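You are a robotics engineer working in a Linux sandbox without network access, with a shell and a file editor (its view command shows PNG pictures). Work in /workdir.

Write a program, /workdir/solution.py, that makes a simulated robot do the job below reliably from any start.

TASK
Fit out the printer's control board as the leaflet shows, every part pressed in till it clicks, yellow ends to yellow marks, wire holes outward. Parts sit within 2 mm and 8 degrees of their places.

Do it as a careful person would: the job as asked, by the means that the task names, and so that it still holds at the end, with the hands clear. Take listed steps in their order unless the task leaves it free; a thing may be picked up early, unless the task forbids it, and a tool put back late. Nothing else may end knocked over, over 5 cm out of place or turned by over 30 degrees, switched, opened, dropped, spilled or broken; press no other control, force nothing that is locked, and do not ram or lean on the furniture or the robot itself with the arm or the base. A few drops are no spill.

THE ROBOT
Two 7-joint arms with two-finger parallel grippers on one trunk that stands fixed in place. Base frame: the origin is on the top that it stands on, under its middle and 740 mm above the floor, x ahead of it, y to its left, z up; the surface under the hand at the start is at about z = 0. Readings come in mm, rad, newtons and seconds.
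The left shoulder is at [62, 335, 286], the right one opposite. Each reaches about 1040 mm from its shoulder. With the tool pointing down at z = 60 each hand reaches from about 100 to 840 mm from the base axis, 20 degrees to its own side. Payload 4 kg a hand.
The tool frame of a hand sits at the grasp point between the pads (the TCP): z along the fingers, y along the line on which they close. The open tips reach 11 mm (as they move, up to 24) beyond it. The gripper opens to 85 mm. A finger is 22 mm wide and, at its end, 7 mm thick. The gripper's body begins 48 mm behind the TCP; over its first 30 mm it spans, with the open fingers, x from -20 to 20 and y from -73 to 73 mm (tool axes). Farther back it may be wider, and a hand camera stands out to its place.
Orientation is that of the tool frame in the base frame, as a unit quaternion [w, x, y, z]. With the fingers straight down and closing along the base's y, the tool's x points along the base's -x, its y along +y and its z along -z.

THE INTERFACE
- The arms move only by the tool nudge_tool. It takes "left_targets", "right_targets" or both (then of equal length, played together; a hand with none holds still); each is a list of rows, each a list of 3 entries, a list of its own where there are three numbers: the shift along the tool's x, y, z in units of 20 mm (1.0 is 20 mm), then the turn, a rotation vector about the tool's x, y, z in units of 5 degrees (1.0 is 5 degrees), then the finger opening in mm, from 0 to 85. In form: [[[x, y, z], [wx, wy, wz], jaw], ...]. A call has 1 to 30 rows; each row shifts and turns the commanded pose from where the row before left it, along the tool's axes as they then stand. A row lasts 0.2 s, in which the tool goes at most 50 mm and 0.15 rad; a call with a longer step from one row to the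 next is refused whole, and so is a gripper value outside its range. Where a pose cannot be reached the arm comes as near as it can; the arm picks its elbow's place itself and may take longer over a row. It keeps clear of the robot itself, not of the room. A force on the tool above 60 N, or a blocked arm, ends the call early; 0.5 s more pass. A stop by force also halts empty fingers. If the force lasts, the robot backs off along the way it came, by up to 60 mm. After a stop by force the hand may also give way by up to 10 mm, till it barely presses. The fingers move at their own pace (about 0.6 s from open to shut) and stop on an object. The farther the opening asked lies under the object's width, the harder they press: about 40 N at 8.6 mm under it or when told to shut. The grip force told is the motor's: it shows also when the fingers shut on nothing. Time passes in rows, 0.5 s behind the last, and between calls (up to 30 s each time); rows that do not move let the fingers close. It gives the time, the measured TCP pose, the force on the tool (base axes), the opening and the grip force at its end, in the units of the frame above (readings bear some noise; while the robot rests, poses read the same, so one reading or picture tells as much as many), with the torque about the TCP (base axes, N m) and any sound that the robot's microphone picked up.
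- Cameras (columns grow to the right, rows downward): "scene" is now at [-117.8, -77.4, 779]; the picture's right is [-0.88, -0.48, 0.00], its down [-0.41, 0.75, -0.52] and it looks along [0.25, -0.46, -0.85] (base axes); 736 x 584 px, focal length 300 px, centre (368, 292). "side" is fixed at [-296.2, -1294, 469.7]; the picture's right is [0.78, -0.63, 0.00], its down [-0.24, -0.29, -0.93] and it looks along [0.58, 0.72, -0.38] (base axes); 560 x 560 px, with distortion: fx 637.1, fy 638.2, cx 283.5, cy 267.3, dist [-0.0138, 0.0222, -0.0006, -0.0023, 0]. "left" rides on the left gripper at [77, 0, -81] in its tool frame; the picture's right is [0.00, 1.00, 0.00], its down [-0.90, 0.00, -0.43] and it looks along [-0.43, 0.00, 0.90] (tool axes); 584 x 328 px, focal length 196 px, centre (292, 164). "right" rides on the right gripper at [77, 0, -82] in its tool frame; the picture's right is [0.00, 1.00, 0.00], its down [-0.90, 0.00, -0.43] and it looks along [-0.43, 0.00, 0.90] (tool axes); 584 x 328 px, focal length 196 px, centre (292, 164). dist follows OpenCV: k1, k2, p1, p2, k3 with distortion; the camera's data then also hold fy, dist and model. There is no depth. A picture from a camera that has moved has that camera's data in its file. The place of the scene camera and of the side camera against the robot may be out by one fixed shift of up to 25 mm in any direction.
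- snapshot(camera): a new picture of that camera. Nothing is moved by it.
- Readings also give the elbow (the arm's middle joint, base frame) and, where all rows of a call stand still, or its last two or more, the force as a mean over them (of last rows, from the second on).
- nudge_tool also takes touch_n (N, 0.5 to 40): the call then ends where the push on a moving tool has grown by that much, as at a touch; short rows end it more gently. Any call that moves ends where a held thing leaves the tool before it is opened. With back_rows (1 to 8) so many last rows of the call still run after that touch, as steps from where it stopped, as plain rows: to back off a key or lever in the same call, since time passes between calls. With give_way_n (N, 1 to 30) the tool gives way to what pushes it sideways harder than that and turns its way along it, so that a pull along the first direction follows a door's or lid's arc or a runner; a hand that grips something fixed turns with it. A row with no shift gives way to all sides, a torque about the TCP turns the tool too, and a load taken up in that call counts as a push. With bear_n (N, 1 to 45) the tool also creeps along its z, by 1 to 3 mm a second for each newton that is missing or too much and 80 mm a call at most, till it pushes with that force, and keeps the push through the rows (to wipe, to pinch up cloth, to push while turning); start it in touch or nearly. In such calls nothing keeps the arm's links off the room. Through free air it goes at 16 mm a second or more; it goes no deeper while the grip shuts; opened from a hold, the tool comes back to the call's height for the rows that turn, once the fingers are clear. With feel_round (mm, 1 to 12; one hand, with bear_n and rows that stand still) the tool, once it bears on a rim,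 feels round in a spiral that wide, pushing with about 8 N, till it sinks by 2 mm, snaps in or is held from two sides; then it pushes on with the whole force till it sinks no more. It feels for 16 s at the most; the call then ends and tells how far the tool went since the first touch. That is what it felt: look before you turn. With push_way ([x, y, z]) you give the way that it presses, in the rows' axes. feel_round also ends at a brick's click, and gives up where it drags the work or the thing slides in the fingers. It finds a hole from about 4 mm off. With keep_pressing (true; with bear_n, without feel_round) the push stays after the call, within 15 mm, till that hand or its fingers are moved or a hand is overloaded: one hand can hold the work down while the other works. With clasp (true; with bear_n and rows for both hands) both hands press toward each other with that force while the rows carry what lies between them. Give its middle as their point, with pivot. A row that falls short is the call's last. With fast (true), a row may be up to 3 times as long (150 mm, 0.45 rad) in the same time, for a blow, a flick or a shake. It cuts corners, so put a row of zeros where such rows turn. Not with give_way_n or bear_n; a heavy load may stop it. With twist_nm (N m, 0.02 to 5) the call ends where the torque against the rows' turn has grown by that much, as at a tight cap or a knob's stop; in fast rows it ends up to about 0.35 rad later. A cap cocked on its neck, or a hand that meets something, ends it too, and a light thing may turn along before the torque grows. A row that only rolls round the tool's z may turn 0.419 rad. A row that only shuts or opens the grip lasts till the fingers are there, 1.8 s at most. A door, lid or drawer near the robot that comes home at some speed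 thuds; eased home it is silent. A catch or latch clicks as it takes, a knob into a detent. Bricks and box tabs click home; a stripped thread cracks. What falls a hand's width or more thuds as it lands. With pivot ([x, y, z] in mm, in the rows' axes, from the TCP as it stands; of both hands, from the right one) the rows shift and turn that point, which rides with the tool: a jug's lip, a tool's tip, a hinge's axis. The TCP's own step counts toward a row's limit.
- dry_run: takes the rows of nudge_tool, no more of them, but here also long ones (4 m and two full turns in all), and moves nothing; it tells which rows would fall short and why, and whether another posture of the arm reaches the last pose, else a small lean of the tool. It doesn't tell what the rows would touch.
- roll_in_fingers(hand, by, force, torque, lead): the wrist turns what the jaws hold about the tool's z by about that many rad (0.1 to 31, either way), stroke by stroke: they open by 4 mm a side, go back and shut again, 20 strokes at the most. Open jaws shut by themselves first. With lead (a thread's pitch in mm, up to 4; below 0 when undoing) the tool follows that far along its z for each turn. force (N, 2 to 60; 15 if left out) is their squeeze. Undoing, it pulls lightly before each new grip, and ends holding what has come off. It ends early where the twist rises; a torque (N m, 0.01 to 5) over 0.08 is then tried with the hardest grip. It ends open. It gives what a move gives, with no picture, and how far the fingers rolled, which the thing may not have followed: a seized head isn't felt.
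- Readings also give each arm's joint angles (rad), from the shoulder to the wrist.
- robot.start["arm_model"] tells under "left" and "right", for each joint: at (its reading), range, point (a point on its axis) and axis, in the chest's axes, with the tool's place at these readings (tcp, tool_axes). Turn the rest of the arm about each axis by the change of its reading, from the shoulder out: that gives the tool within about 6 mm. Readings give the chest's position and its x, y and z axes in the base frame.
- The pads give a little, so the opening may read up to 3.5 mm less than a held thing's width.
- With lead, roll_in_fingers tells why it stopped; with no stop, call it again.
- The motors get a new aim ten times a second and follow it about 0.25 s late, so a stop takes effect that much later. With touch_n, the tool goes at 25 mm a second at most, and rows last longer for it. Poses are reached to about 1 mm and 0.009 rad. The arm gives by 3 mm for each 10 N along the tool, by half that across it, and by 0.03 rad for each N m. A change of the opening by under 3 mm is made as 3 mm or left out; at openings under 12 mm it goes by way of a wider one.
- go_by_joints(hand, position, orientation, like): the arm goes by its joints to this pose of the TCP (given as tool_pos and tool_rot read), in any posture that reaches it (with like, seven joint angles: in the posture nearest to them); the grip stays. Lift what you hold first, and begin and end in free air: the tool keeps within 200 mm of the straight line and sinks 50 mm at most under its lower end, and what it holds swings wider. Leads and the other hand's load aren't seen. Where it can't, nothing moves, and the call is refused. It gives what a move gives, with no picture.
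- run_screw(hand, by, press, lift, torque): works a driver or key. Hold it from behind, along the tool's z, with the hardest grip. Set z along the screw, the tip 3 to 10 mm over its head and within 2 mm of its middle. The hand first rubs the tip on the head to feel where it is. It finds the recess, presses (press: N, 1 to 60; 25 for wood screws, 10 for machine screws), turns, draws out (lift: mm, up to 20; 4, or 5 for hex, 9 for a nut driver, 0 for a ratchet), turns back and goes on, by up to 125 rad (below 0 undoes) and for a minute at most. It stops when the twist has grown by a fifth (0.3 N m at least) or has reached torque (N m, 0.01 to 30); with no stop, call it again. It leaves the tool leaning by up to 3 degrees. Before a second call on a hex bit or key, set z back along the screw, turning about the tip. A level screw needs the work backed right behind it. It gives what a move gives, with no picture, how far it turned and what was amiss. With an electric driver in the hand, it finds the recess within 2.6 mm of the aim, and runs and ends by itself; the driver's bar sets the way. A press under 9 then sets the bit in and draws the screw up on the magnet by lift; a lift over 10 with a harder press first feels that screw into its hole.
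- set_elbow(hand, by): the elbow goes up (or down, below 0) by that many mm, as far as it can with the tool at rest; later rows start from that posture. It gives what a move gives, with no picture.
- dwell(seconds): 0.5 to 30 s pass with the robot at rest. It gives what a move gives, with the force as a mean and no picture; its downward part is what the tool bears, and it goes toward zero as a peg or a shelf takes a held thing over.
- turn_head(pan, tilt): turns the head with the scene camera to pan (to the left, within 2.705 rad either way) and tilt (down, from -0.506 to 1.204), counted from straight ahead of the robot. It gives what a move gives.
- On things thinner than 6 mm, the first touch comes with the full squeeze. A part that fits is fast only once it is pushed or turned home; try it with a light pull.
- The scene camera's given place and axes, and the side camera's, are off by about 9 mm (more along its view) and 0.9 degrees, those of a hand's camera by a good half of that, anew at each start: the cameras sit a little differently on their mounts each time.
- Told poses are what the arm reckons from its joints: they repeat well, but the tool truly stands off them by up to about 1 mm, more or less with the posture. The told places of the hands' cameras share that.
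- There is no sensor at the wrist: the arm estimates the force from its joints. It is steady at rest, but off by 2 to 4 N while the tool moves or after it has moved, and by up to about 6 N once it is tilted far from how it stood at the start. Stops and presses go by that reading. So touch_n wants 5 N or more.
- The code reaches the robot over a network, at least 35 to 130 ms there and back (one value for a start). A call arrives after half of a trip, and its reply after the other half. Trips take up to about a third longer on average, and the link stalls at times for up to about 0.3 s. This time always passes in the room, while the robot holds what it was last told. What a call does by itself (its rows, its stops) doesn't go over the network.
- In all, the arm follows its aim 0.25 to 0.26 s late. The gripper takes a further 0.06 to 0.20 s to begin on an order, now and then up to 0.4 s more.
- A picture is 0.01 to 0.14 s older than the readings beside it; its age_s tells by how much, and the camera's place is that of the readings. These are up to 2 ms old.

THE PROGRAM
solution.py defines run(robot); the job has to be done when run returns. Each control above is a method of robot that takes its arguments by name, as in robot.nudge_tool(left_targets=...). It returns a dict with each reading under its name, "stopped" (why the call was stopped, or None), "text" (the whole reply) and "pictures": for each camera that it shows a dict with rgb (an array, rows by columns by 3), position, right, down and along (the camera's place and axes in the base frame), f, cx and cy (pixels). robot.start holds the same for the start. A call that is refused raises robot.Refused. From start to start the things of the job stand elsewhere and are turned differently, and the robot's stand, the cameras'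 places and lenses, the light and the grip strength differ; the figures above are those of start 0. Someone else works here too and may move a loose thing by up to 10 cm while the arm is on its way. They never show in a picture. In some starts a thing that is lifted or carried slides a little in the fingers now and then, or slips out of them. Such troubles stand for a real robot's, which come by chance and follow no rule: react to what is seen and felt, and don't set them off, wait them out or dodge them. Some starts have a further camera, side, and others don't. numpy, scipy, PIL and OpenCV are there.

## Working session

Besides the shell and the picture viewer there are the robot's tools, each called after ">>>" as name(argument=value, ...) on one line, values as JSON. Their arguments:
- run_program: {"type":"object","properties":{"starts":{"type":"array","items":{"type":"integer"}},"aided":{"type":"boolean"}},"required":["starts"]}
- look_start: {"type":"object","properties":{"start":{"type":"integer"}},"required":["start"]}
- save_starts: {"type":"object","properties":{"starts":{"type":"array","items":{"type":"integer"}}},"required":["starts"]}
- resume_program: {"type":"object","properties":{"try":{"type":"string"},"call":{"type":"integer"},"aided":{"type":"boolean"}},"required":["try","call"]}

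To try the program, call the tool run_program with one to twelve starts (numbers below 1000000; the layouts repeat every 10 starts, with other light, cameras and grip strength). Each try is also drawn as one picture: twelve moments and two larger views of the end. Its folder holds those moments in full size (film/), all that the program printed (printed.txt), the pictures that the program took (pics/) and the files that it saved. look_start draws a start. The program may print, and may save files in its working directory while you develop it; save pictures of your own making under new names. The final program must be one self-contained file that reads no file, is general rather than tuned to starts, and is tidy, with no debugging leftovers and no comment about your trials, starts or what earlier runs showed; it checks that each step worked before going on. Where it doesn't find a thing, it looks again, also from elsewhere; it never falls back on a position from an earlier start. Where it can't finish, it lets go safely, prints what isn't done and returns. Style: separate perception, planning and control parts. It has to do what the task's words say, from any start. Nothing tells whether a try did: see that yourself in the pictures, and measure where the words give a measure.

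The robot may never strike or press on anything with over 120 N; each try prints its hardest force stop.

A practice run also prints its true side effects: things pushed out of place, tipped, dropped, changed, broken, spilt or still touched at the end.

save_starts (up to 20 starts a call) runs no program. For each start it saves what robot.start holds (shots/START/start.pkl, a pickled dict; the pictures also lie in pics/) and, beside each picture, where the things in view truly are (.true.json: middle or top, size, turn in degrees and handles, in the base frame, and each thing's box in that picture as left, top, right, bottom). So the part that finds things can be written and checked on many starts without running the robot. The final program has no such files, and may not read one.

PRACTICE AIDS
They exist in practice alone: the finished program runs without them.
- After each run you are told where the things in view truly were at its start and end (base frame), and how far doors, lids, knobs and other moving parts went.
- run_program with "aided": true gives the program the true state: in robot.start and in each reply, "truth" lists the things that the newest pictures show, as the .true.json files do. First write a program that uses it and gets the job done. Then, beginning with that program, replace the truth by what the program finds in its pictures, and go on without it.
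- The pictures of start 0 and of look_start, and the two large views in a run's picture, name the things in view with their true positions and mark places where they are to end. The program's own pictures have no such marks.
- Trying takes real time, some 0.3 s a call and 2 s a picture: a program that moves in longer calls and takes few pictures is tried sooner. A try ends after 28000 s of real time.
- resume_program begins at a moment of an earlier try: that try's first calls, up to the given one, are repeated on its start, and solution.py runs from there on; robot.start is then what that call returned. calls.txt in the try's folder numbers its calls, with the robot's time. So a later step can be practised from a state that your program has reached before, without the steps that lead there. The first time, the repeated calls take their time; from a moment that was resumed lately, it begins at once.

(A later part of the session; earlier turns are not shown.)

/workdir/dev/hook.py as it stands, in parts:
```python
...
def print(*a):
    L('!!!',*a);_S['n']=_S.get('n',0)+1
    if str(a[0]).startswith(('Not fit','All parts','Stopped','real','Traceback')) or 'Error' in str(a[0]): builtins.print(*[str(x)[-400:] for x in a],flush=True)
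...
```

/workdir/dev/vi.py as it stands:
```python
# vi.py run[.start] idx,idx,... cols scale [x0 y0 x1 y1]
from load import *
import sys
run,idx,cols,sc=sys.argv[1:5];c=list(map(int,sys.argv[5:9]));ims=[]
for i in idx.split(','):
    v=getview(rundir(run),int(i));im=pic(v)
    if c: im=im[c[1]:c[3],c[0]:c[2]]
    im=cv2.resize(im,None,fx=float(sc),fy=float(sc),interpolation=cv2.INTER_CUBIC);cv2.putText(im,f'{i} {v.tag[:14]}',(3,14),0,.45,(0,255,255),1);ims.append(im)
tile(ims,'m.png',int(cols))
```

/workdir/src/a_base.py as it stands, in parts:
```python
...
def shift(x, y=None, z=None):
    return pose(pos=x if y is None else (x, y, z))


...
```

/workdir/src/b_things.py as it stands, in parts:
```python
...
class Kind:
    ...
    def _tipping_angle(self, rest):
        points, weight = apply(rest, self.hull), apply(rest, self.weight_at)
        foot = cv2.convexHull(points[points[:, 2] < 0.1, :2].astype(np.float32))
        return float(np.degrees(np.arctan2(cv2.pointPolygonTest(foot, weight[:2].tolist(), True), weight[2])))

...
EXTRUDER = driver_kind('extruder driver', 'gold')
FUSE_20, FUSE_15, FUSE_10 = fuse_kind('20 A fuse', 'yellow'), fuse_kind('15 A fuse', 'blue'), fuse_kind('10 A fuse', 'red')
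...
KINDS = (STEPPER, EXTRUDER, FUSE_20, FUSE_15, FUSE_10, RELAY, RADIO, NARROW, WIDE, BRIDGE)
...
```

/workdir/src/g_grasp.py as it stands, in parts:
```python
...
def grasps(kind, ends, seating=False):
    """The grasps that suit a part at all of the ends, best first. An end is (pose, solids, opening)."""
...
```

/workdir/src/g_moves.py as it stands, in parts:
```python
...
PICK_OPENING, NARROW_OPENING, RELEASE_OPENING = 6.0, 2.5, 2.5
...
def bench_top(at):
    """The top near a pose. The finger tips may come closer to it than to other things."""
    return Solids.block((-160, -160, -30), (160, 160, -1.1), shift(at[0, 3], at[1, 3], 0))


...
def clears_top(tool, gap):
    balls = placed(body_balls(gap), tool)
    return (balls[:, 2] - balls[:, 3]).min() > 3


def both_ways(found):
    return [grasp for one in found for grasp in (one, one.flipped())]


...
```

```bash
cd /workdir && W=190 dev/lg 28.30 805 900 | grep -v "_g<swing"
```

```text
 BOARD 126 [-0.4 0.5 0.1 -0. -0.1 0.] 0.7s
 BOARD 127 [0.3 0.2 0.2 0. -0. 0.1] 0.6s
 SEAT d099_seat relay [126, 127] expl 0.89 [(0.5, 1.5, 0.96), (0.8, 1.3, 0.97)] 0.4s TRUE plug-in relay d[0. -0.3 0.4] yaw-90.0 tilt1
 MOVE d100_plan RADIO radio module [45. -510.4 8.] right h1 tilt 24>24 cost 2.8 [4. 4.] SEAT 0.4s pad [-3.8 0. 26.1]
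 #593 1099 nu4 r [30.9 -527. 72.3] F [-1.7 -1.1 1.2] g 28.3 _reach
 view 128 _confirm<_take
 CONF d101_conf 128 [0.3 0.3 -0.] 0.2deg expl 0.52 TRUE radio module d[-0.3 0. 0.] yaw140.0 tilt0
 #595 1101 nu7 r [39.3 -517.2 38.1] F [-2. 0.4 1.1] g 28.3 t11 feel_along<_get_round
 view 129 _confirm<_take
 CONF d102_conf 129 [0.5 -0.1 -0.] 0.2deg expl 0.56 TRUE radio module d[-0.9 0.1 0.] yaw140.0 tilt0
 #597 1103 nu3 r [39.2 -517.4 38.4] F [-2. -0.2 1.7] g 16.0 grip<_take
 #598 1105 nu5 r [39.4 -517.2 83.6] F [-1.1 -1. 0.1] g 16.0 _lift<_take
 #600 1113 nu30 r [78. -668. 85.9] F [-2. -0.8 1.4] g 16.0 _carry<_c
 #601 1115 nu6 r [85.6 -693.9 100.1] F [-0.6 -0.5 1.9] g 16.0 _carry<_c
 CARRY True 184mm 130deg 1.4s [-0.4, 0.8, 1.2, 2.0, -0.5, 0.8, -1.3]
 view 130 _read_hold<_check_hold
 HAND d103_hand 130 [0.5 -0.1 0.4 -0.2 2.4 0.2] expl 0.76 0.3s TRUE radio module d[0.1 -0.2 0.2] yaw-90.0 tilt1
 #604 1119 nu6 r [249.7 -550.6 96.3] F [-1. -0.3 1.9] g 16.0 _carry<_c
 CARRY True 219mm 2deg 0.7s [0.2, 0.8, 1.2, 2.1, -0.5, 1.0, -1.8]
 view 131 _aim<_insert
 BOARD 131 [-0.2 0.1 0.1 -0.2 -0.1 0.1] 0.3s
 #606 1120 nu4 r [249.4 -549.9 79.3] F [-1.2 -0.2 2.5] g 16.0 t11 feel_along<_aim
 view 132 _aim<_insert
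 BOARD 132 [-0.5 -0.1 -0. -0.1 -0.1 0.1] 0.5s
 #608 1122 nu1 r [249.5 -549.8 77.7] F [-0.8 0. 1.8] g 16.0 t11 feel_along<_aim
 #609 1124 nu1 r [249.4 -549.9 75.8] F [-0.6 0.1 2.1] g 16.0 t11 _aim<_insert
 #610 1124 nu1 r [248.9 -548.9 74.5] F [-0.7 -0.1 2.3] g 16.0 t11 _aim<_insert
 depth -1.6 at [-0.4 0.8 7.6 0.1 -0. -0.1]
 #611 1126 nu4 r [249.6 -549.3 71.4] F [-1. 0.4 13.] g 16.0 {'bear_n': 15.0} press<press
 PRESS [0.7 -0.4 -3.1] 0.1deg None None
 depth 1.5 at [0.3 0.4 4.5 0.1 -0. -0.]
 #612 1134 nu4 r [251.6 -549.4 65.8] F [-1.6 -0.8 2.6] g 16.0 {'bear_n': 18.0, 'feel_round': 2.0} STOP: it sank and bears again, or is held from two sides; the commanded pose is now the meas
 PRESS [2. -0.1 -5.6] 0.9deg None STOP: it sank and bears again, or is held from two sides; the commanded pose is now the measured one
 depth 7.0 at [2.3 -0. -1. -0.6 0.1 -0.6]
 #613 1136 nu4 r [251.4 -549.4 64.7] F [-3. -2.9 34.6] g 16.0 {'bear_n': 34.0} press<press
 PRESS [-0.2 0. -1.1] 0.3deg None None
 depth 8.1 at [2. -0.2 -2.1 -0.8 0.2 -0.4]
 #614 1137 nu4 r [251.3 -549.4 64.6] F [-2.9 -2.9 35.3] g 16.0 {'bear_n': 34.0} press<press
 PRESS [-0.1 0. -0.1] 0.1deg None None
 #615 1138 nu1 r [251.3 -549.4 64.6] F [-3.3 -3. 27.6] g 16.0 ease<_insert
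 #616 1139 nu1 r [251.3 -549.4 64.6] F [-1.5 -1.8 25.] g 16.0 ease<_insert
 #617 1140 nu1 r [251.2 -549.4 64.6] F [-0.7 0.4 19.7] g 16.0 ease<_insert
 #618 1141 nu5 r [250.2 -549.4 90.4] F [-2. 0.3 0.2] g 16.0 draw_back<_insert
 #619 1142 nu1 r [251.4 -549.6 96.9] F [-1.1 0. 1.1] g 16.0 draw_back<_insert
 #621 1146 nu20 r [95.4 -527.8 79.5] F [-0.8 0.1 1.7] g 6.7 STOP: the held thing left the tool; the commanded pose is now the measured one {'stopped in row 15 (right hand)': 'the held thing 
 #622 1148 nu3 r [95.1 -527.8 79.4] F [-0.5 0.1 1.7] g 0.0 grip<_carry
!!! RADIO: the radio module did not click in
 REC d104_rec [134, 135, 136] [134.9 -584.3 7.9] up [0. -0. -1.] [('radio mo', 0.83, 2705), ('radio mo', 0.83, 2707), ('radio mo', 0.43, 8446)] 2.2s TRUE radio module d[0.1 -0.7 0.1] yaw-158
 REC d105_rec [134, 135, 136] [134.9 -584.3 7.9] up [0. -0. -1.] [('radio mo', 0.83, 2705), ('radio mo', 0.83, 2707), ('radio mo', 0.43, 8446)] 2.7s TRUE radio module d[0.1 -0.7 0.1] yaw-158
 REC d106_rec [134, 135, 136] [134.9 -584.3 7.9] up [0. -0. -1.] [('radio mo', 0.83, 2705), ('radio mo', 0.83, 2707), ('radio mo', 0.43, 8446)] 2.2s TRUE radio module d[0.1 -0.7 0.1] yaw-158
 MOVE rough d107_shift radio module [134.9 -584.3 7.9] right tilt 10 w 28.9 cost 4.4 [380. -476.] 2.4s TRUE radio module d[0.1 -0.7 0.1] yaw-158.0 tilt180
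 #645 1188 nu2 r [68.3 -635.9 116.2] F [-1.3 -0.4 0.8] g 40.3 _reach
 #648 1196 nu2 r [126.6 -589. 62.2] F [-0.6 0. 1.9] g 40.3 _reach
 #649 1198 nu7 r [132. -585.9 26.4] F [-1.3 -0.5 1.7] g 40.3 t11 feel_along<_get_round
 #650 1199 nu3 r [131.9 -585.9 26.4] F [-1.4 -0.5 1.8] g 26.0 grip<_take
 #651 1201 nu5 r [131.7 -585.9 71.8] F [-1.5 -1. 0.2] g 26.0 _lift<_take
 #653 1208 nu30 r [381.5 -472.6 51.5] F [-0.7 -0.8 1.4] g 26.0 _carry<_c
 CARRY True 275mm 150deg 0.7s [-0.7, 0.6, -0.5, 2.1, 0.8, 0.7, 0.5]
 #654 1211 nu9 r [382. -473. 28.8] F [-0.9 0.6 10.3] g 26.0 t10 feel_along<_lower
 #656 1214 nu5 r [384.8 -467.9 61.8] F [-0.2 -0.7 1.4] g 40.7 draw_back<_release
```

```bash
cd /workdir && cat > dev/t_rests.py <<'EOF'
from load import *
for kind in KINDS:
    if kind in (EXTRUDER,FUSE_15,FUSE_10): continue
    print(kind.name)
    S=kind.steady_rests
    for r in kind.rests:
        st=[i for i,s in enumerate(S) if s is r]
        outs=[]
        for j,s in enumerate(S):
            f=grasps(kind,[(r,bench_top(r),PICK_OPENING),(s,bench_top(s),PICK_OPENING)])
            f=[g for g in both_ways(f) if all(clears_top(x@g.tool,g.handle.width+12) for x in (r,s))]
            outs.append(f'{f[0].cost:5.1f}' if f else '    -')
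        goal=shift(0,0,34)
        f=grasps(kind,[(r,bench_top(r),PICK_OPENING),(goal,bench_top(goal),2.5)],seating=True)
        f=[g for g in both_ways(f) if clears_top(r@g.tool,g.handle.width+12)]
        print('  up',r[2,:3],'tip %.0f'%kind._tipping_angle(r),st,' '.join(outs),'| seat',f'{f[0].cost:.1f}' if f else '-')
EOF
dev/py dev/t_rests.py
```

```text
stepper driver
  up [ 0.88  0.   -0.48] tip 28 [0]   0.7     -     -   1.3     -     - | seat 2.8
  up [ 0.    0.98 -0.17] tip 34 [1]     -   1.0   3.1   2.1     -     - | seat 2.6
  up [0. 0. 1.] tip 26 [2]     -   3.1   0.5     -   3.0   2.8 | seat 0.5
  up [-0.  0. -1.] tip 33 [3]   1.3   2.1     -   0.6   2.1   1.8 | seat -
  up [ 0.   -0.98 -0.17] tip 34 [4]     -     -   3.0   2.1   1.0     - | seat 2.6
  up [-0.99  0.   -0.14] tip 29 [5]     -     -   2.8   1.8     -   0.8 | seat 2.2
20 A fuse
  up [1.   0.   0.02] tip 13 []     -   1.9     - | seat 1.5
  up [0.   1.   0.06] tip 67 [0]   1.4   6.6     - | seat 3.6
  up [-0.  0. -1.] tip 21 [1]   6.6   0.3   6.4 | seat -
  up [ 0.   -1.    0.06] tip 67 [2]     -   6.4   1.4 | seat 3.6
  up [-1.    0.    0.02] tip 13 []     -   1.9     - | seat 1.5
relay
  up [1. 0. 0.] tip 36 [0]   0.2     -   1.7     -     - | seat 1.5
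  up [0. 1. 0.] tip 42 [1]     -   0.3   1.9     -     - | seat 1.6
  up [0. 0. 1.] tip 8 []   1.5   1.6     -   1.6   1.5 | seat 0.2
  up [-0.  0. -1.] tip 41 [2]   1.7   1.9   0.2   1.9   1.7 | seat -
  up [ 0. -1.  0.] tip 42 [3]     -     -   1.9   0.3     - | seat 1.6
  up [-1.  0.  0.] tip 36 [4]     -     -   1.7     -   0.2 | seat 1.5
radio module
  up [0.92 0.   0.39] tip 12 []   1.5   3.0 | seat 1.2
  up [0. 0. 1.] tip 37 [0]   0.6     - | seat 0.6
  up [-0.  0. -1.] tip 53 [1]     -   0.6 | seat -
  up [-0.92  0.    0.39] tip 10 []   1.5   3.0 | seat 1.2
narrow terminal block
  up [1. 0. 0.] tip 34 [0]   0.4     -   2.3     -     - | seat 1.8
  up [0. 1. 0.] tip 37 [1]     -   0.5   2.4     -     - | seat 1.8
  up [0. 0. 1.] tip 10 []   1.8   1.9     -   1.9   1.8 | seat 0.3
  up [-0.  0. -1.] tip 32 [2]   2.3   2.4   0.4   2.4   2.3 | seat -
  up [ 0. -1.  0.] tip 37 [3]     -     -   2.4   0.5     - | seat 1.8
  up [-1.  0.  0.] tip 34 [4]     -     -   2.3     -   0.4 | seat 1.8
wide terminal block
  up [1. 0. 0.] tip 32 [0]   0.4     -   2.3     -     - | seat 1.8
  up [0. 1. 0.] tip 21 [1]     -   0.2   1.6     -     - | seat 1.4
  up [0. 0. 1.] tip 11 []   1.8   1.4     -   1.4   1.8 | seat 0.2
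  up [-0.  0. -1.] tip 34 [2]   2.3   1.6   0.2   1.7   2.3 | seat -
  up [ 0. -1.  0.] tip 21 [3]     -     -   1.7   0.2     - | seat 1.4
  up [-1.  0.  0.] tip 32 [4]     -     -   2.3     -   0.4 | seat 1.8
fan bridge
  up [1. 0. 0.] tip 21 [0]   1.1   3.0   2.3     - | seat -
  up [0. 0. 1.] tip 33 [1]   3.0   0.7     -   3.0 | seat 0.7
  up [-0.  0. -1.] tip 46 [2]   2.3     -   0.7   2.3 | seat -
  up [-1.  0.  0.] tip 21 [3]     -   3.0   2.3   1.1 | seat -
```

```bash
cd /workdir && W=190 dev/lg 28.35 150 330 | grep -v "_g<swing"
```

```text
 CONF d019_conf 28 [0.5 0. 0.] 0.9deg expl 0.54 TRUE stepper driver d[-0.1 -0.1 0.2] yaw127.0 tilt180
 #107 231 nu3 r [72.3 -592.9 29.5] F [-0.1 0.8 -0.4] g 20.4 grip<_take
 #108 233 nu5 r [72.6 -592.9 74.3] F [-0.3 1.9 -1.8] g 20.4 _lift<_take
 #110 240 nu26 r [287.7 -322.8 50.1] F [-1.2 2.2 -1.4] g 20.4 _carry<_c
 CARRY True 346mm 163deg 1.1s [-0.9, 0.9, -0.4, 2.2, -0.3, 0.8, 2.7]
 view 29 _read_hold<_lay_down
 HAND d020_hand 29 [-0.1 -0. 0.2 0.2 -0.4 0.1] expl 0.82 0.2s TRUE stepper driver d[-0.7 -0.2 -1.2] yaw-80.0 tilt100
 #112 242 nu9 r [288.2 -323.2 26.2] F [0.4 2.7 1.5] g 20.4 t10 feel_along<_lower
 #114 245 nu5 r [294.5 -345.7 50.6] F [-0.9 2.4 -1.1] g 32.5 draw_back<_release
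 view 30 _confirm<_lay_down
 CONF d021_conf 30 [-0.3 -0.2 -0.] 0.5deg expl 0.61 TRUE stepper driver d[0.2 0.3 -0.3] yaw-74.0 tilt100
 MOVE d022_plan Y stepper driver [283.8 -308.3 7.3] left h0 tilt 68>32 cost 5.9 [2.3 2.3] SEAT 0.6s pad [-4.6 0. 26.1]
 #124 264 nu1 l [243.9 -446.3 94.2] F [1.6 1.1 0.3] g 85.1 _views<calibrate
 view 31 _views<calibrate
 #126 266 nu4 l [195.9 -433.4 92.7] F [0.5 1. 0.] g 85.1 _views<calibrate
 view 32 _views<calibrate
 #128 268 nu5 l [251.4 -433.4 59.3] F [0.3 0.3 0.5] g 85.1 _views<calibrate
 view 33 _views<calibrate
 #130 270 nu4 l [196.2 -416.5 56.8] F [0.1 0.9 -0.7] g 85.1 _views<calibrate
 view 34 _views<calibrate
 #132 272 nu5 l [251.3 -433.7 139.2] F [0.2 1.5 -0.4] g 85.1 _views<calibrate
 view 35 _views<calibrate
 #134 274 nu3 l [270.1 -400.7 101.3] F [0.3 1.8 -1.3] g 85.1 _views<calibrate
 view 36 _views<calibrate
 CAL d023_cal [-0.8 0.4 5.1 0.8 0.4 -0.] board [195.7 -530.2 25.6 0. -0. -0.1] 1.0 7.0s
 CAL d024_cal [-0.9 0.4 5. 0.8 0.5 0.] board [195.6 -530.1 25.6 0. -0. -0.1] 1.0 5.4s
 #137 290 nu1 l [269.4 -400.6 111.4] F [-0.6 2.3 0.5] g 24.4 _reach
 #142 300 nu2 l [266.4 -254.1 36.5] F [-0.4 -1.9 1.2] g 24.4 _reach
 view 37 _confirm<_take
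 CONF d025_conf 37 [0.4 -0.2 -0.] 0.1deg expl 0.78 TRUE stepper driver d[-0.1 0.5 -0.3] yaw-74.0 tilt100
 #144 302 nu7 l [274.3 -282.6 20.5] F [-0.3 -1. 1.9] g 24.4 t11 feel_along<_get_round
 view 38 _confirm<_take
 CONF d026_conf 38 [-0.3 0.1 -0.] 0.2deg expl 0.81 TRUE stepper driver d[0.1 0.3 -0.3] yaw-74.0 tilt100
 #146 304 nu3 l [274.2 -282.5 20.5] F [-0.3 -1. 2.3] g 12.9 grip<_take
 #147 306 nu5 l [274.8 -282.2 65.7] F [0.8 -1.9 -0.7] g 12.9 _lift<_take
 #149 313 nu26 l [309.8 -232.4 100.2] F [0.4 1.3 -3.] g 12.9 _carry<_c
 CARRY True 70mm 167deg 0.9s [1.5, 1.0, 0.8, 1.1, -0.7, 1.3, -2.3]
 view 39 _read_hold<_check_hold
 HAND d027_hand 39 [-0.1 -0.1 0.4 0. 1. -0.] expl 0.94 0.1s TRUE stepper driver d[-0. -0.7 0.1] yaw-90.0 tilt32
 #152 320 nu18 l [233.4 -481.7 93.2] F [0.6 0.9 0.8] g 12.9 _carry<_c
 CARRY True 261mm 34deg 1.5s [1.6, 1.2, 0.7, 0.9, -1.1, 0.8, -2.3]
 view 40 _aim<_insert
 BOARD 40 [0. -0.4 0.1 0. -0.1 -0.1] 0.2s
 #154 321 nu4 l [233. -481.7 76.6] F [1.6 0.5 0.3] g 12.9 t11 feel_along<_aim
 view 41 _aim<_insert
 BOARD 41 [-0.2 -0.6 -0.1 0.1 -0. -0.2] 0.3s
 #156 323 nu1 l [233.8 -483.1 74.5] F [2. -0.1 0.7] g 12.9 t11 feel_along<_aim
 #157 324 nu1 l [233.2 -482.3 73.] F [2.4 -0.9 0.6] g 12.9 t11 _aim<_insert
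 #158 324 nu1 l [233.2 -482.2 71.4] F [2.2 -2. 0.6] g 12.9 t11 _aim<_insert
 depth -1.7 at [-0.3 0.3 7.7 0.3 0.1 -0.2]
 #159 326 nu4 l [232.7 -482.6 69.8] F [0.1 0.6 11.4] g 12.9 {'bear_n': 15.0} press<press
 PRESS [-0.5 -0.4 -1.6] 1.3deg None None
 depth -0.5 at [-0.6 -0.8 6.5 -0.9 -0.1 0.1]
 #160 329 nu4 l [233.2 -479.7 64.6] F [0.2 1.3 2.1] g 12.9 {'bear_n': 18.0, 'feel_round': 2.0} STOP: it sank and bears again, or is held from two sides; the commanded pose is now the measure
 PRESS [0.5 2.9 -5.2] 0.6deg None STOP: it sank and bears again, or is held from two sides; the commanded pose is now the measured one
 depth 4.6 at [0. 1.9 1.4 -1.4 -0.2 0.3]
 #161 330 nu4 l [233.1 -478.8 63.5] F [1.1 -0.7 19.4] g 12.9 {'bear_n': 34.0} press<press
 PRESS [-0.1 0.9 -1.1] 1.7deg None None
 depth 5.1 at [0.1 1.9 0.9 -3.1 -0.5 0.3]
 #162 332 nu4 l [233.2 -478.8 63.5] F [0.8 0.1 2.5] g 13.2 {'bear_n': 34.0} STOP: the arm was blocked (hand on something outside); the commanded pose is now the measured one {'heard': 'pop',
 PRESS [0.1 0. 0.] 1.4deg pop STOP: the arm was blocked (hand on something outside); the commanded pose is now the measured one
 #163 334 nu5 l [233.1 -478.8 94.4] F [1.2 1. -1.6] g 13.2 draw_back<_insert
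 #165 341 nu28 l [274.3 -281.9 44.7] F [-0.3 -1.5 -0.1] g 13.2 _carry<_c
 CARRY True 206mm 170deg 0.9s [1.5, 1.1, 0.4, 2.1, 0.1, -1.3, -0.4]
 view 42 _read_hold<_lay_down
 HAND d028_hand 42 [0.6 0.1 0.4 -0.1 -3.5 0.1] expl 0.46 0.2s TRUE stepper driver d[0.1 0.9 -0.5] yaw-75.0 tilt101
 #167 344 nu9 l [275.1 -281.8 21.2] F [0.8 0.2 3.8] g 13.2 t10 feel_along<_lower
 #169 347 nu5 l [266.1 -252.8 34.7] F [-0.7 -0.6 0.2] g 24.9 draw_back<_release
 view 43 _confirm<_lay_down
 CONF d029_conf 43 [-0.2 0.4 0.] 0.8deg expl 0.73 TRUE stepper driver d[-0.4 0.5 -0.3] yaw-74.0 tilt100
!!! Y: the stepper driver did not click in
 BOARD 44 [0.2 0.2 0.2 -0. 0.1 0.] 0.1s
 BOARD 45 [-0.1 0.3 0.1 -0.1 0.1 0.1] 0.2s
 SEAT d030_seat stepper [44, 45] expl -4.79 [(3.3, 12.7, 0.94), (2.1, 9.4, 0.98), (0.1, 179.7, 1.01)] 0.3s TRUE blade fuse d[45.6 86.1 -36.1] yaw17.0 tilt87
 BOARD 46 [-0.3 -0.1 0.1 0. 0.1 -0.] 0.3s
 BOARD 47 [-0.1 -0.1 0.2 -0.1 -0. -0.] 0.2s
 BOARD 48 [0.2 0.3 -0.2 0. 0. -0.] 0.3s
 SEAT d031_seat stepper [46, 47, 48] expl -7.21 [(4.0, 2.3, 0.96), (1.9, 2.5, 1.01), (0.4, 179.8, 1.04)] 0.7s TRUE blade fuse d[45.6 86.1 -36.1] yaw17.0 tilt87
!!! X: the stepper driver does not sit rightly
 BOARD 49 [-0. -0.1 0.1 -0. 0.1 -0.] 0.1s
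 BOARD 50 [0.1 0.1 -0.1 0. 0. -0.] 0.2s
 BOARD 51 [-0.3 0.1 -0.3 0. -0. 0.] 0.3s
 BOARD 52 [0. 0.2 0.1 -0. 0. 0.] 0.2s
 BOARD 53 [-0.4 0.4 -0.4 0. 0.2 0.2] 0.2s
 REC d032_rec [54, 55, 56] [88.2 -97.2 7.1] up [-0. 1. -0.2] [('stepper ', 0.82, 1435), ('stepper ', 0.72, 2943), ('stepper ', 0.63, 3338)] 2.1s TRUE stepper driver d[-0.2 0.2 -0.1] yaw-170.
 MOVE d033_plan X stepper driver [88.2 -97.2 7.1] left h0 tilt 48>52 cost 6.1 [2.6 3.7] SEAT 0.6s pad [-1. 0. 28.5]
 #225 446 nu2 l [136.9 -87.6 51.1] F [-0.5 0.3 0.6] g 24.9 _reach
 view 57 _confirm<_take
 CONF d034_conf 57 [0.5 0. 0.] 0.2deg expl 0.90 TRUE stepper driver d[-0.7 0.2 -0.1] yaw-170.0 tilt100
 #227 448 nu7 l [113.6 -91.7 25.8] F [-0.8 0.2 0.6] g 24.9 t11 feel_along<_get_round
 view 58 _confirm<_take
 CONF d035_conf 58 [-0.2 -0.1 0.] 0.4deg expl 0.85 TRUE stepper driver d[-0.5 0.3 -0.1] yaw-170.0 tilt100
 #229 450 nu1 l [114.1 -91.8 26.1] F [-0.9 0.4 0.5] g 24.9 t10 _take
 #230 451 nu3 l [113.8 -91.5 25.8] F [-1.2 0.8 0.] g 13.2 grip<_take
 #231 453 nu5 l [113. -91.4 70.5] F [-0.8 0.2 -1.2] g 13.2 _lift<_take
 #233 461 nu30 l [267.1 -333.5 85.5] F [-0.1 1.3 -0.2] g 13.2 _carry<_c
 #234 463 nu7 l [334.7 -377.8 101.] F [0.1 2.8 -0.1] g 13.2 _carry<_c
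 CARRY True 363mm 118deg 1.0s [1.5, 1.1, 0.9, 1.0, -1.2, 1.1, -2.1]
 view 59 _read_hold<_check_hold
 HAND d036_hand 59 [0.2 -0.2 0.4 0.3 0. -0.6] expl 0.89 0.1s TRUE stepper driver d[-0.7 1. -0.6] yaw-92.0 tilt27
 #237 466 nu7 l [233.4 -446.3 91.6] F [1.3 -0.6 0.] g 12.9 _carry<_c
 CARRY True 123mm 27deg 0.5s [1.6, 1.1, 0.7, 1.4, -2.1, 0.7, -1.3]
 view 60 _aim<_insert
 BOARD 60 [0.2 -0.6 0.2 0.1 -0.1 -0.1] 0.2s
 #239 468 nu4 l [233.7 -447.3 74.5] F [-1.2 -0.3 1.4] g 12.9 t11 feel_along<_aim
 view 61 _aim<_insert
 BOARD 61 [0.1 -0.6 0.2 0.1 -0.1 -0.3] 0.2s
 #241 469 nu1 l [233.9 -447.4 73.7] F [-0.9 0. 1.7] g 12.9 t11 feel_along<_aim
 #242 470 nu1 l [233.9 -447.2 71.4] F [-1.4 -0.2 1.4] g 12.9 t11 _aim<_insert
 #243 471 nu1 l [234. -447.4 69.1] F [-0.8 -0.1 1.9] g 12.9 t11 _aim<_insert
 depth -0.8 at [0.3 -0. 6.8 0.1 -0.1 -0.2]
 #244 472 nu4 l [233.9 -446.4 63.2] F [0.9 -0.4 10.5] g 13.2 {'bear_n': 15.0} press<press
```

```bash
cd /workdir && grep -c "pop" runs/0{19,20,21,28}_*/log.txt | grep -v ":0"; grep -n "MOVE\|LOST" runs/028_start35/log.txt | cut -c1-170 | head -20; python3 dev/vi.py 28.35 41,44,45,46 2 1.3
```

```text
runs/019_start29/log.txt:2
runs/028_start35/log.txt:2
69: MOVE d006_plan X stepper driver [  39.5 -777.2   10.8] right h2 tilt 28>52 cost 8.7 [4.  2.2] [ 285.3 -312.8] 2.5s pad [-5.   0.  20.7]
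93: MOVE d011_plan X stepper driver [ 284.3 -308.7    7.3] right h0 tilt 64>36 cost 3.1 [3. 4.] SEAT 0.1s pad [-4.6 -0.  26.5]
143: MOVE d017_plan Y stepper driver [  62.5 -581.1   10.8] right h2 tilt 32>48 cost 11.5 [3.8 2.2] [ 285.3 -312.8] 1.5s pad [-4.6 -0.  21.1]
162: MOVE d022_plan Y stepper driver [ 283.8 -308.3    7.3] left h0 tilt 68>32 cost 5.9 [2.3 2.3] SEAT 0.6s pad [-4.6  0.  26.1]
297: MOVE d033_plan X stepper driver [ 88.2 -97.2   7.1] left h0 tilt 48>52 cost 6.1 [2.6 3.7] SEAT 0.6s pad [-1.   0.  28.5]
368:  LOST [ 141.7 -401.3    9. ]
381: MOVE d039_plan Y stepper driver [ 141.4 -421.1   15.2] left h0 tilt 16>16 cost 11.1 [1.9 3.2] [ 260.  -240.9] 1.3s pad [-10.2   0.   26.1]
409: MOVE d044_plan Y stepper driver [ 259.7 -236.4    7.3] right h0 tilt 64>36 cost 3.1 [2.4 4. ] SEAT 0.1s pad [-4.2 -0.  26.5]
481: MOVE rough d053_shift stepper driver [ 280.  -291.4    9.2] left tilt 10 w 15.2 cost 5.8 [ 328.2 -286.2] 1.2s TRUE stepper driver d[-3.   4.4  1.8] yaw-73.0 tilt180
518: MOVE d055_plan Z1 stepper driver [ 328.2 -286.6   10.7] right h2 tilt 12>68 cost 11.2 [4.  2.3] [ 285.3 -144.8] 1.6s pad [-5.   0.  21.1]
540: MOVE d060_plan Z1 stepper driver [ 283.9 -140.3    7.3] right h0 tilt 64>36 cost 3.1 [2.4 4. ] SEAT 0.1s pad [-4.2 -0.  26.5]
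699: MOVE d065_plan Z2 stepper driver [ 284.7 -307.5    7.1] left h0 tilt 64>36 cost 5.8 [1.9 1.9] SEAT 0.9s pad [-3.4  0.  27.3]
767:  LOST [  61.1 -208.5    9. ]
769:  LOST [  61.1 -208.5    9. ]
770: MOVE d070_plan E extruder driver [ -12.9 -227.3    7.1] right h2 tilt 36>36 cost 12.6 [3.1 3.3] [  48.3 -598.5] 3.3s pad [ 6.2  0.  20.7]
811: MOVE d076_plan E extruder driver [  43.8 -596.4    7.1] right h0 tilt 64>36 cost 7.2 [2.6 4. ] [ 332. -500.] 1.4s pad [-4.6  0.  26.5]
838: MOVE d081_plan E extruder driver [ 331.8 -500.6   11. ] right h1 tilt 0>0 cost 0.6 [4. 4.] SEAT 0.4s pad [-0.2 -0.  21.3]
916: MOVE d092_plan 10A 10 A fuse [ 276.9 -384.4    2.3] right h0 tilt 17>17 cost 11.0 [2.1 2.2] [  71.1 -620.8] 0.9s pad [-5.  -0.  24.8]
939: MOVE d097_plan 10A 10 A fuse [  67.4 -619.5    2.3] right h0 tilt 55>32 cost 4.9 [1.6 1.9] SEAT 0.4s pad [-7.4  0.  26. ]
981: MOVE d101_plan 15A 15 A fuse [  26.5 -168.6    2.2] left h0 tilt 1>1 cost 10.9 [2.3 2.3] [ 258.4 -329.2] 1.1s pad [ 0.2  0.  23.6]grep: runs/020_*/log.txt: No such file or directory
```

View /workdir/pics/m.png

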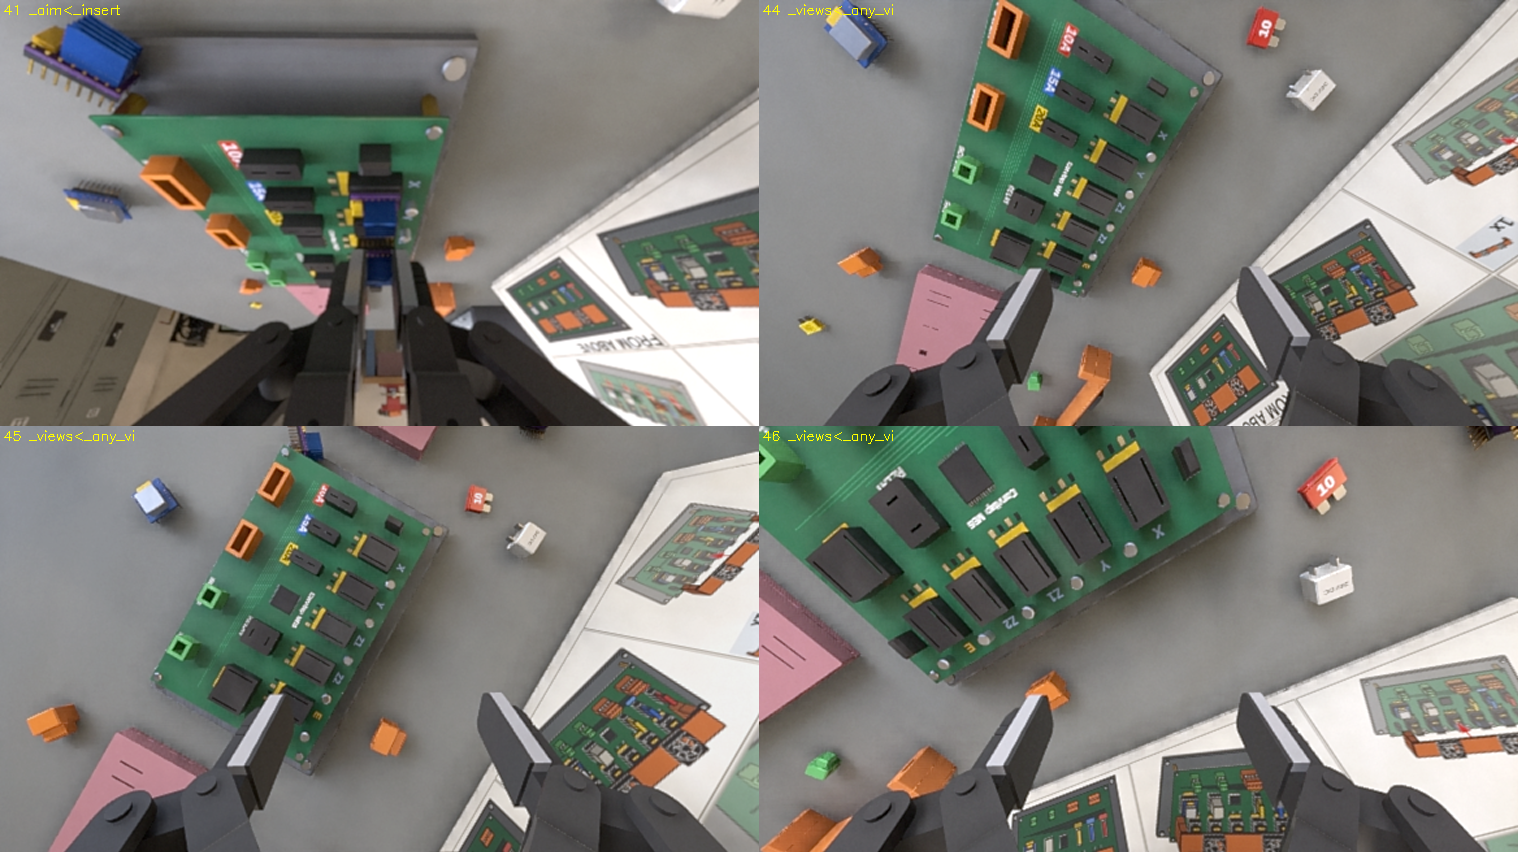

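```bash
cd /workdir && sed -n '/^class Solids/,/^def /p' src/*.py | head -70; grep -n "steady_rests\|seating" src/*.py | cut -c1-150
```

```text
class Solids:
    """Turned boxes, for asking how far balls keep clear of them."""

    def __init__(self, items=()):
        self.items = list(items)
        self.to_box = np.array([inverse(at) for at, _ in self.items], np.float32).reshape(-1, 4, 4)
        self.half = np.array([half for _, half in self.items], np.float32).reshape(-1, 3)

    def __add__(self, other):
        return Solids(self.items + other.items)

    @staticmethod
    def block(low, high, at=np.eye(4)):
        low, high = np.asarray(low, float), np.asarray(high, float)
        return Solids([(at @ shift((low + high) / 2), (high - low) / 2)])

    @staticmethod
    def of(shape, at):
        return Solids((at @ shift((low + high) / 2), (high - low) / 2)
                      for low, high in zip(shape.low, shape.high) if min(high - low) > 0.8)

    def corners(self, margin=0.0):
        return np.array([apply(at, (2 * CORNER_BITS - 1) * (half + margin)) for at, half in self.items]).reshape(-1, 8, 3)

    def near(self, point, distance):
        if not self.items:
            return self
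        return Solids(itertools.compress(self.items, self._distances(np.array([point]), slice(None))[0] < distance))

    def _distances(self, points, which):
        to_box = self.to_box[which]
        local = (points.astype(np.float32) @ to_box[:, :3, :3].reshape(-1, 3).T).reshape(len(points), -1, 3)
        out = np.abs(local + to_box[:, :3, 3]) - self.half[which]
        x, y, z = np.moveaxis(out, -1, 0)
        inside = np.minimum(np.maximum(np.maximum(x, y), z), 0)
        return np.sqrt(np.maximum(x, 0) ** 2 + np.maximum(y, 0) ** 2 + np.maximum(z, 0) ** 2) + inside

    def clearance(self, balls, enough=40.0):
        """For each ball the gap to the nearest box, up to `enough`."""
        flat = balls.reshape(-1, 4)
        out = np.full(len(flat), enough)
        if self.items and len(flat):
            middle = (flat[:, :3].min(0) + flat[:, :3].max(0)) / 2
            span = (np.linalg.norm(flat[:, :3] - middle, axis=1) + flat[:, 3]).max()
            near = self._distances(middle[None], slice(None))[0] < span + enough
            for i in range(0, len(flat) if near.any() else 0, 4000):
                part = flat[i:i + 4000]
                out[i:i + 4000] = np.minimum(self._distances(part[:, :3], near).min(1) - part[:, 3], enough)
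        return out.reshape(balls.shape[:-1])


def ball_gaps(a, b):
src/b_things.py:118:        self.rests, self.steady_rests = [], []
src/b_things.py:124:                self.steady_rests += [rest] * (steadiness > 20)
src/g_grasp.py:103:def grasps(kind, ends, seating=False):
src/g_grasp.py:108:        if seating and lever > 20:
src/g_moves.py:209:    rests = kind.steady_rests[first], kind.steady_rests[second]
src/g_moves.py:369:            found = both_ways(grasps(self.kind, [self._here(opening), (goal, self.clutter, RELEASE_OPENING)], seating=True))
src/g_moves.py:377:        rests = self.kind.steady_rests
src/g_moves.py:381:                found = grasps(self.kind, [(rest, bench_top(rest), PICK_OPENING), (goal, self.clutter, RELEASE_OPENING)], seating=T
src/g_moves.py:413:        for rest, ways in zip(self.kind.steady_rests, self._onward):
```

```bash
cd /workdir && W=170 dev/lg 28.36 845 880 | grep -v "_g<swing"; echo; W=170 dev/lg 28.49 610 643 | grep -v "_g<swing"
```

```text
 #631 1170 nu2 l [172.6 -186.9 95.1] F [-0.1 0.8 -0.6] g 19.3 _carry<_c
 CARRY True 333mm 144deg 0.8s [1.8, 0.7, 0.7, 1.9, -1.2, 0.6, -1.9]
 view 135 _read_hold<_check_hold
 HAND d106_hand 135 [-0.4 0.1 -0.3 0.1 1.6 -0.1] expl 0.74 0.1s TRUE plug-in relay d[-0.8 -0.8 0.4] yaw90.0 tilt19
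 #634 1180 nu30 l [282.6 -458.4 72.4] F [3.1 1. 0.9] g 19.3 _carry<_c
 #635 1185 nu23 l [189.3 -540. 88.8] F [1.4 -1.9 2.] g 19.3 _carry<_c
 CARRY True 354mm 20deg 2.1s [1.1, 1.4, -1.0, 0.8, 1.3, 0.7, 2.8]
 view 136 _aim<_insert
 BOARD 136 [0.5 -0.1 0.2 0. -0.1 0.1] 0.4s
 #637 1187 nu4 l [189.5 -540.9 71.5] F [-0.4 -0.1 2.2] g 19.3 t11 feel_along<_aim
 view 137 _aim<_insert
 BOARD 137 [0.4 -0.1 -0. -0. -0.1 0.2] 0.6s
 #639 1188 nu1 l [189.3 -540.9 70.7] F [0.6 -0.6 2.5] g 19.3 t11 feel_along<_aim
 #640 1189 nu1 l [190.1 -540.1 68.5] F [3. -1.5 0.9] g 19.3 t11 _aim<_insert
 #641 1190 nu1 l [189.1 -540.1 66.3] F [1.4 -0.1 2.4] g 19.3 t11 _aim<_insert
 depth -1.2 at [-0.1 0.6 7.2 0.3 -0.2 -0.]
 #642 1191 nu4 l [189.2 -540.1 64.2] F [1.7 2.6 12.8] g 19.3 {'bear_n': 15.0} press<press
 PRESS [0.1 0. -2.1] 1.2deg None None
 depth 0.5 at [0.1 0.1 5.5 -0.9 -0.3 0.]
 #643 1202 nu4 l [188.3 -537.7 60.7] F [-0.2 -1. 2.1] g 19.3 {'bear_n': 18.0, 'feel_round': 2.0} STOP: it sank and bears again, or is held from two sides; the commanded p
 PRESS [-0.9 2.4 -3.5] 3.0deg None STOP: it sank and bears again, or is held from two sides; the commanded pose is now the measured one
 depth 3.0 at [-0.1 1.3 3. -3.6 -1.2 0.9]
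 #644 1204 nu4 l [188.6 -536.7 58.7] F [2.1 -1.6 19.9] g 19.3 {'bear_n': 34.0} press<press
 PRESS [0.3 1. -2.] 2.2deg None None
 depth 4.2 at [0.2 1.4 1.8 -5.9 -1.3 0.7]
 #645 1206 nu4 l [188.8 -536.3 57.3] F [2.2 -3.4 1.8] g 19.3 {'bear_n': 34.0} STOP: the arm was blocked; the commanded pose is now the measured one {'stopped in row 4 (le
 PRESS [0.2 0.4 -1.4] 1.3deg None STOP: the arm was blocked; the commanded pose is now the measured one
 #646 1207 nu5 l [189.1 -535.7 88.1] F [1.6 0.1 1.3] g 19.3 draw_back<_insert
 #648 1213 nu22 l [82.8 -507.3 53.5] F [1.1 -1.1 1.1] g 19.3 _carry<_c
 CARRY True 116mm 151deg 0.6s [1.1, 1.4, -0.7, 0.6, -0.1, 0.8, 1.3]
 #649 1216 nu9 l [82.6 -507.6 27.7] F [0.8 -0.6 3.] g 19.3 t10 feel_along<_lower
 #651 1219 nu5 l [99.4 -490.7 51.1] F [0.5 -1.8 0.3] g 31.1 draw_back<_release
!!! RELAY: the relay did not click in

 view 95 _aim<_insert
 BOARD 95 [0.6 -0.5 0.1 0. 0.1 -0.1] 0.2s
 #480 1049 nu1 r [282.9 -96.1 70.6] F [-0.2 -1. 0.] g 12.8 t11 feel_along<_aim
 #481 1050 nu1 r [282.9 -96.4 68.2] F [0. -0.3 0.9] g 12.8 t11 _aim<_insert
 #482 1051 nu1 r [282.8 -96.2 67.4] F [-0.3 0.9 0.4] g 12.8 t11 _aim<_insert
 depth -1.9 at [-0.1 0.2 7.9 0.1 0. 0.2]
 #483 1052 nu4 r [283.1 -96. 66.5] F [-2.4 0.7 16.1] g 12.8 {'bear_n': 15.0} press<press
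 PRESS [0.3 0.2 -0.9] 0.8deg None None
 depth -1.3 at [0.2 0. 7.3 -0.7 -0.1 0.1]
 #484 1069 nu4 r [282. -95. 65.8] F [0.8 -3.2 7.9] g 12.8 {'bear_n': 18.0, 'feel_round': 2.0} {'the right tool went since the first touch': [-0.8, 0.9, -0.7]} press<press
 PRESS [-1.1 1. -0.7] 0.9deg None None
 depth -0.5 at [-0.5 1.1 6.5 -0.4 -0.2 1.]
 depth -0.5 at [-0.5 1.1 6.5 -0.4 -0.2 1.]
 #485 1070 nu1 r [281.8 -95. 65.9] F [-0.5 -0.8 6.6] g 12.8 ease<_insert
 #486 1071 nu1 r [281.5 -95. 65.9] F [0.6 -1.9 6.1] g 12.8 ease<_insert
 #487 1072 nu1 r [281.3 -95.1 65.8] F [-0.4 -1.1 2.2] g 12.8 ease<_insert
 #488 1073 nu5 r [281.3 -94.5 96.5] F [-0.8 -1.2 -2.8] g 12.8 draw_back<_insert
 CARRY False 226mm 136deg 3.2s [1.5, 0.9, 0.6, 1.7, -0.0, 1.3, 0.7]
 #489 1077 nu1 r [281. -94.8 125.4] F [0.5 -0.7 -0.6] g 12.8 _lay_down<_put_back
 #493 1092 nu2 r [91.3 -207. 51.6] F [2.4 0.5 -2.] g 12.8 _lay_down<_put_back
 view 96 _read_hold<_lay_down
 HAND d066_hand 96 [-0.5 -0. -0. 0. -0. 0.] expl 0.89 0.1s TRUE stepper driver d[0.4 0.4 -2.7] yaw-15.0 tilt99
 #495 1096 nu9 r [90.1 -206.2 30.8] F [3.4 1. -0.6] g 12.8 t10 STOP feel_along<_lower
 #496 1096 nu1 r [90.2 -206.1 32.7] F [2.5 0.7 -2.5] g 12.8 feel_along<_lower
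 #497 1098 nu4 r [90.2 -206.6 30.9] F [0.1 2.5 5.9] g 12.8 t10 feel_along<_lower
 #499 1101 nu5 r [65.1 -200. 51.7] F [2.2 -0.3 -3.3] g 24.5 draw_back<_release
 view 97 _confirm<_lay_down
 CONF d067_conf 97 [0.6 -0.2 -0.] 0.1deg expl 0.79 TRUE stepper driver d[0.2 0.3 -0.3] yaw-16.0 tilt100
!!! X: the stepper driver did not click in
```

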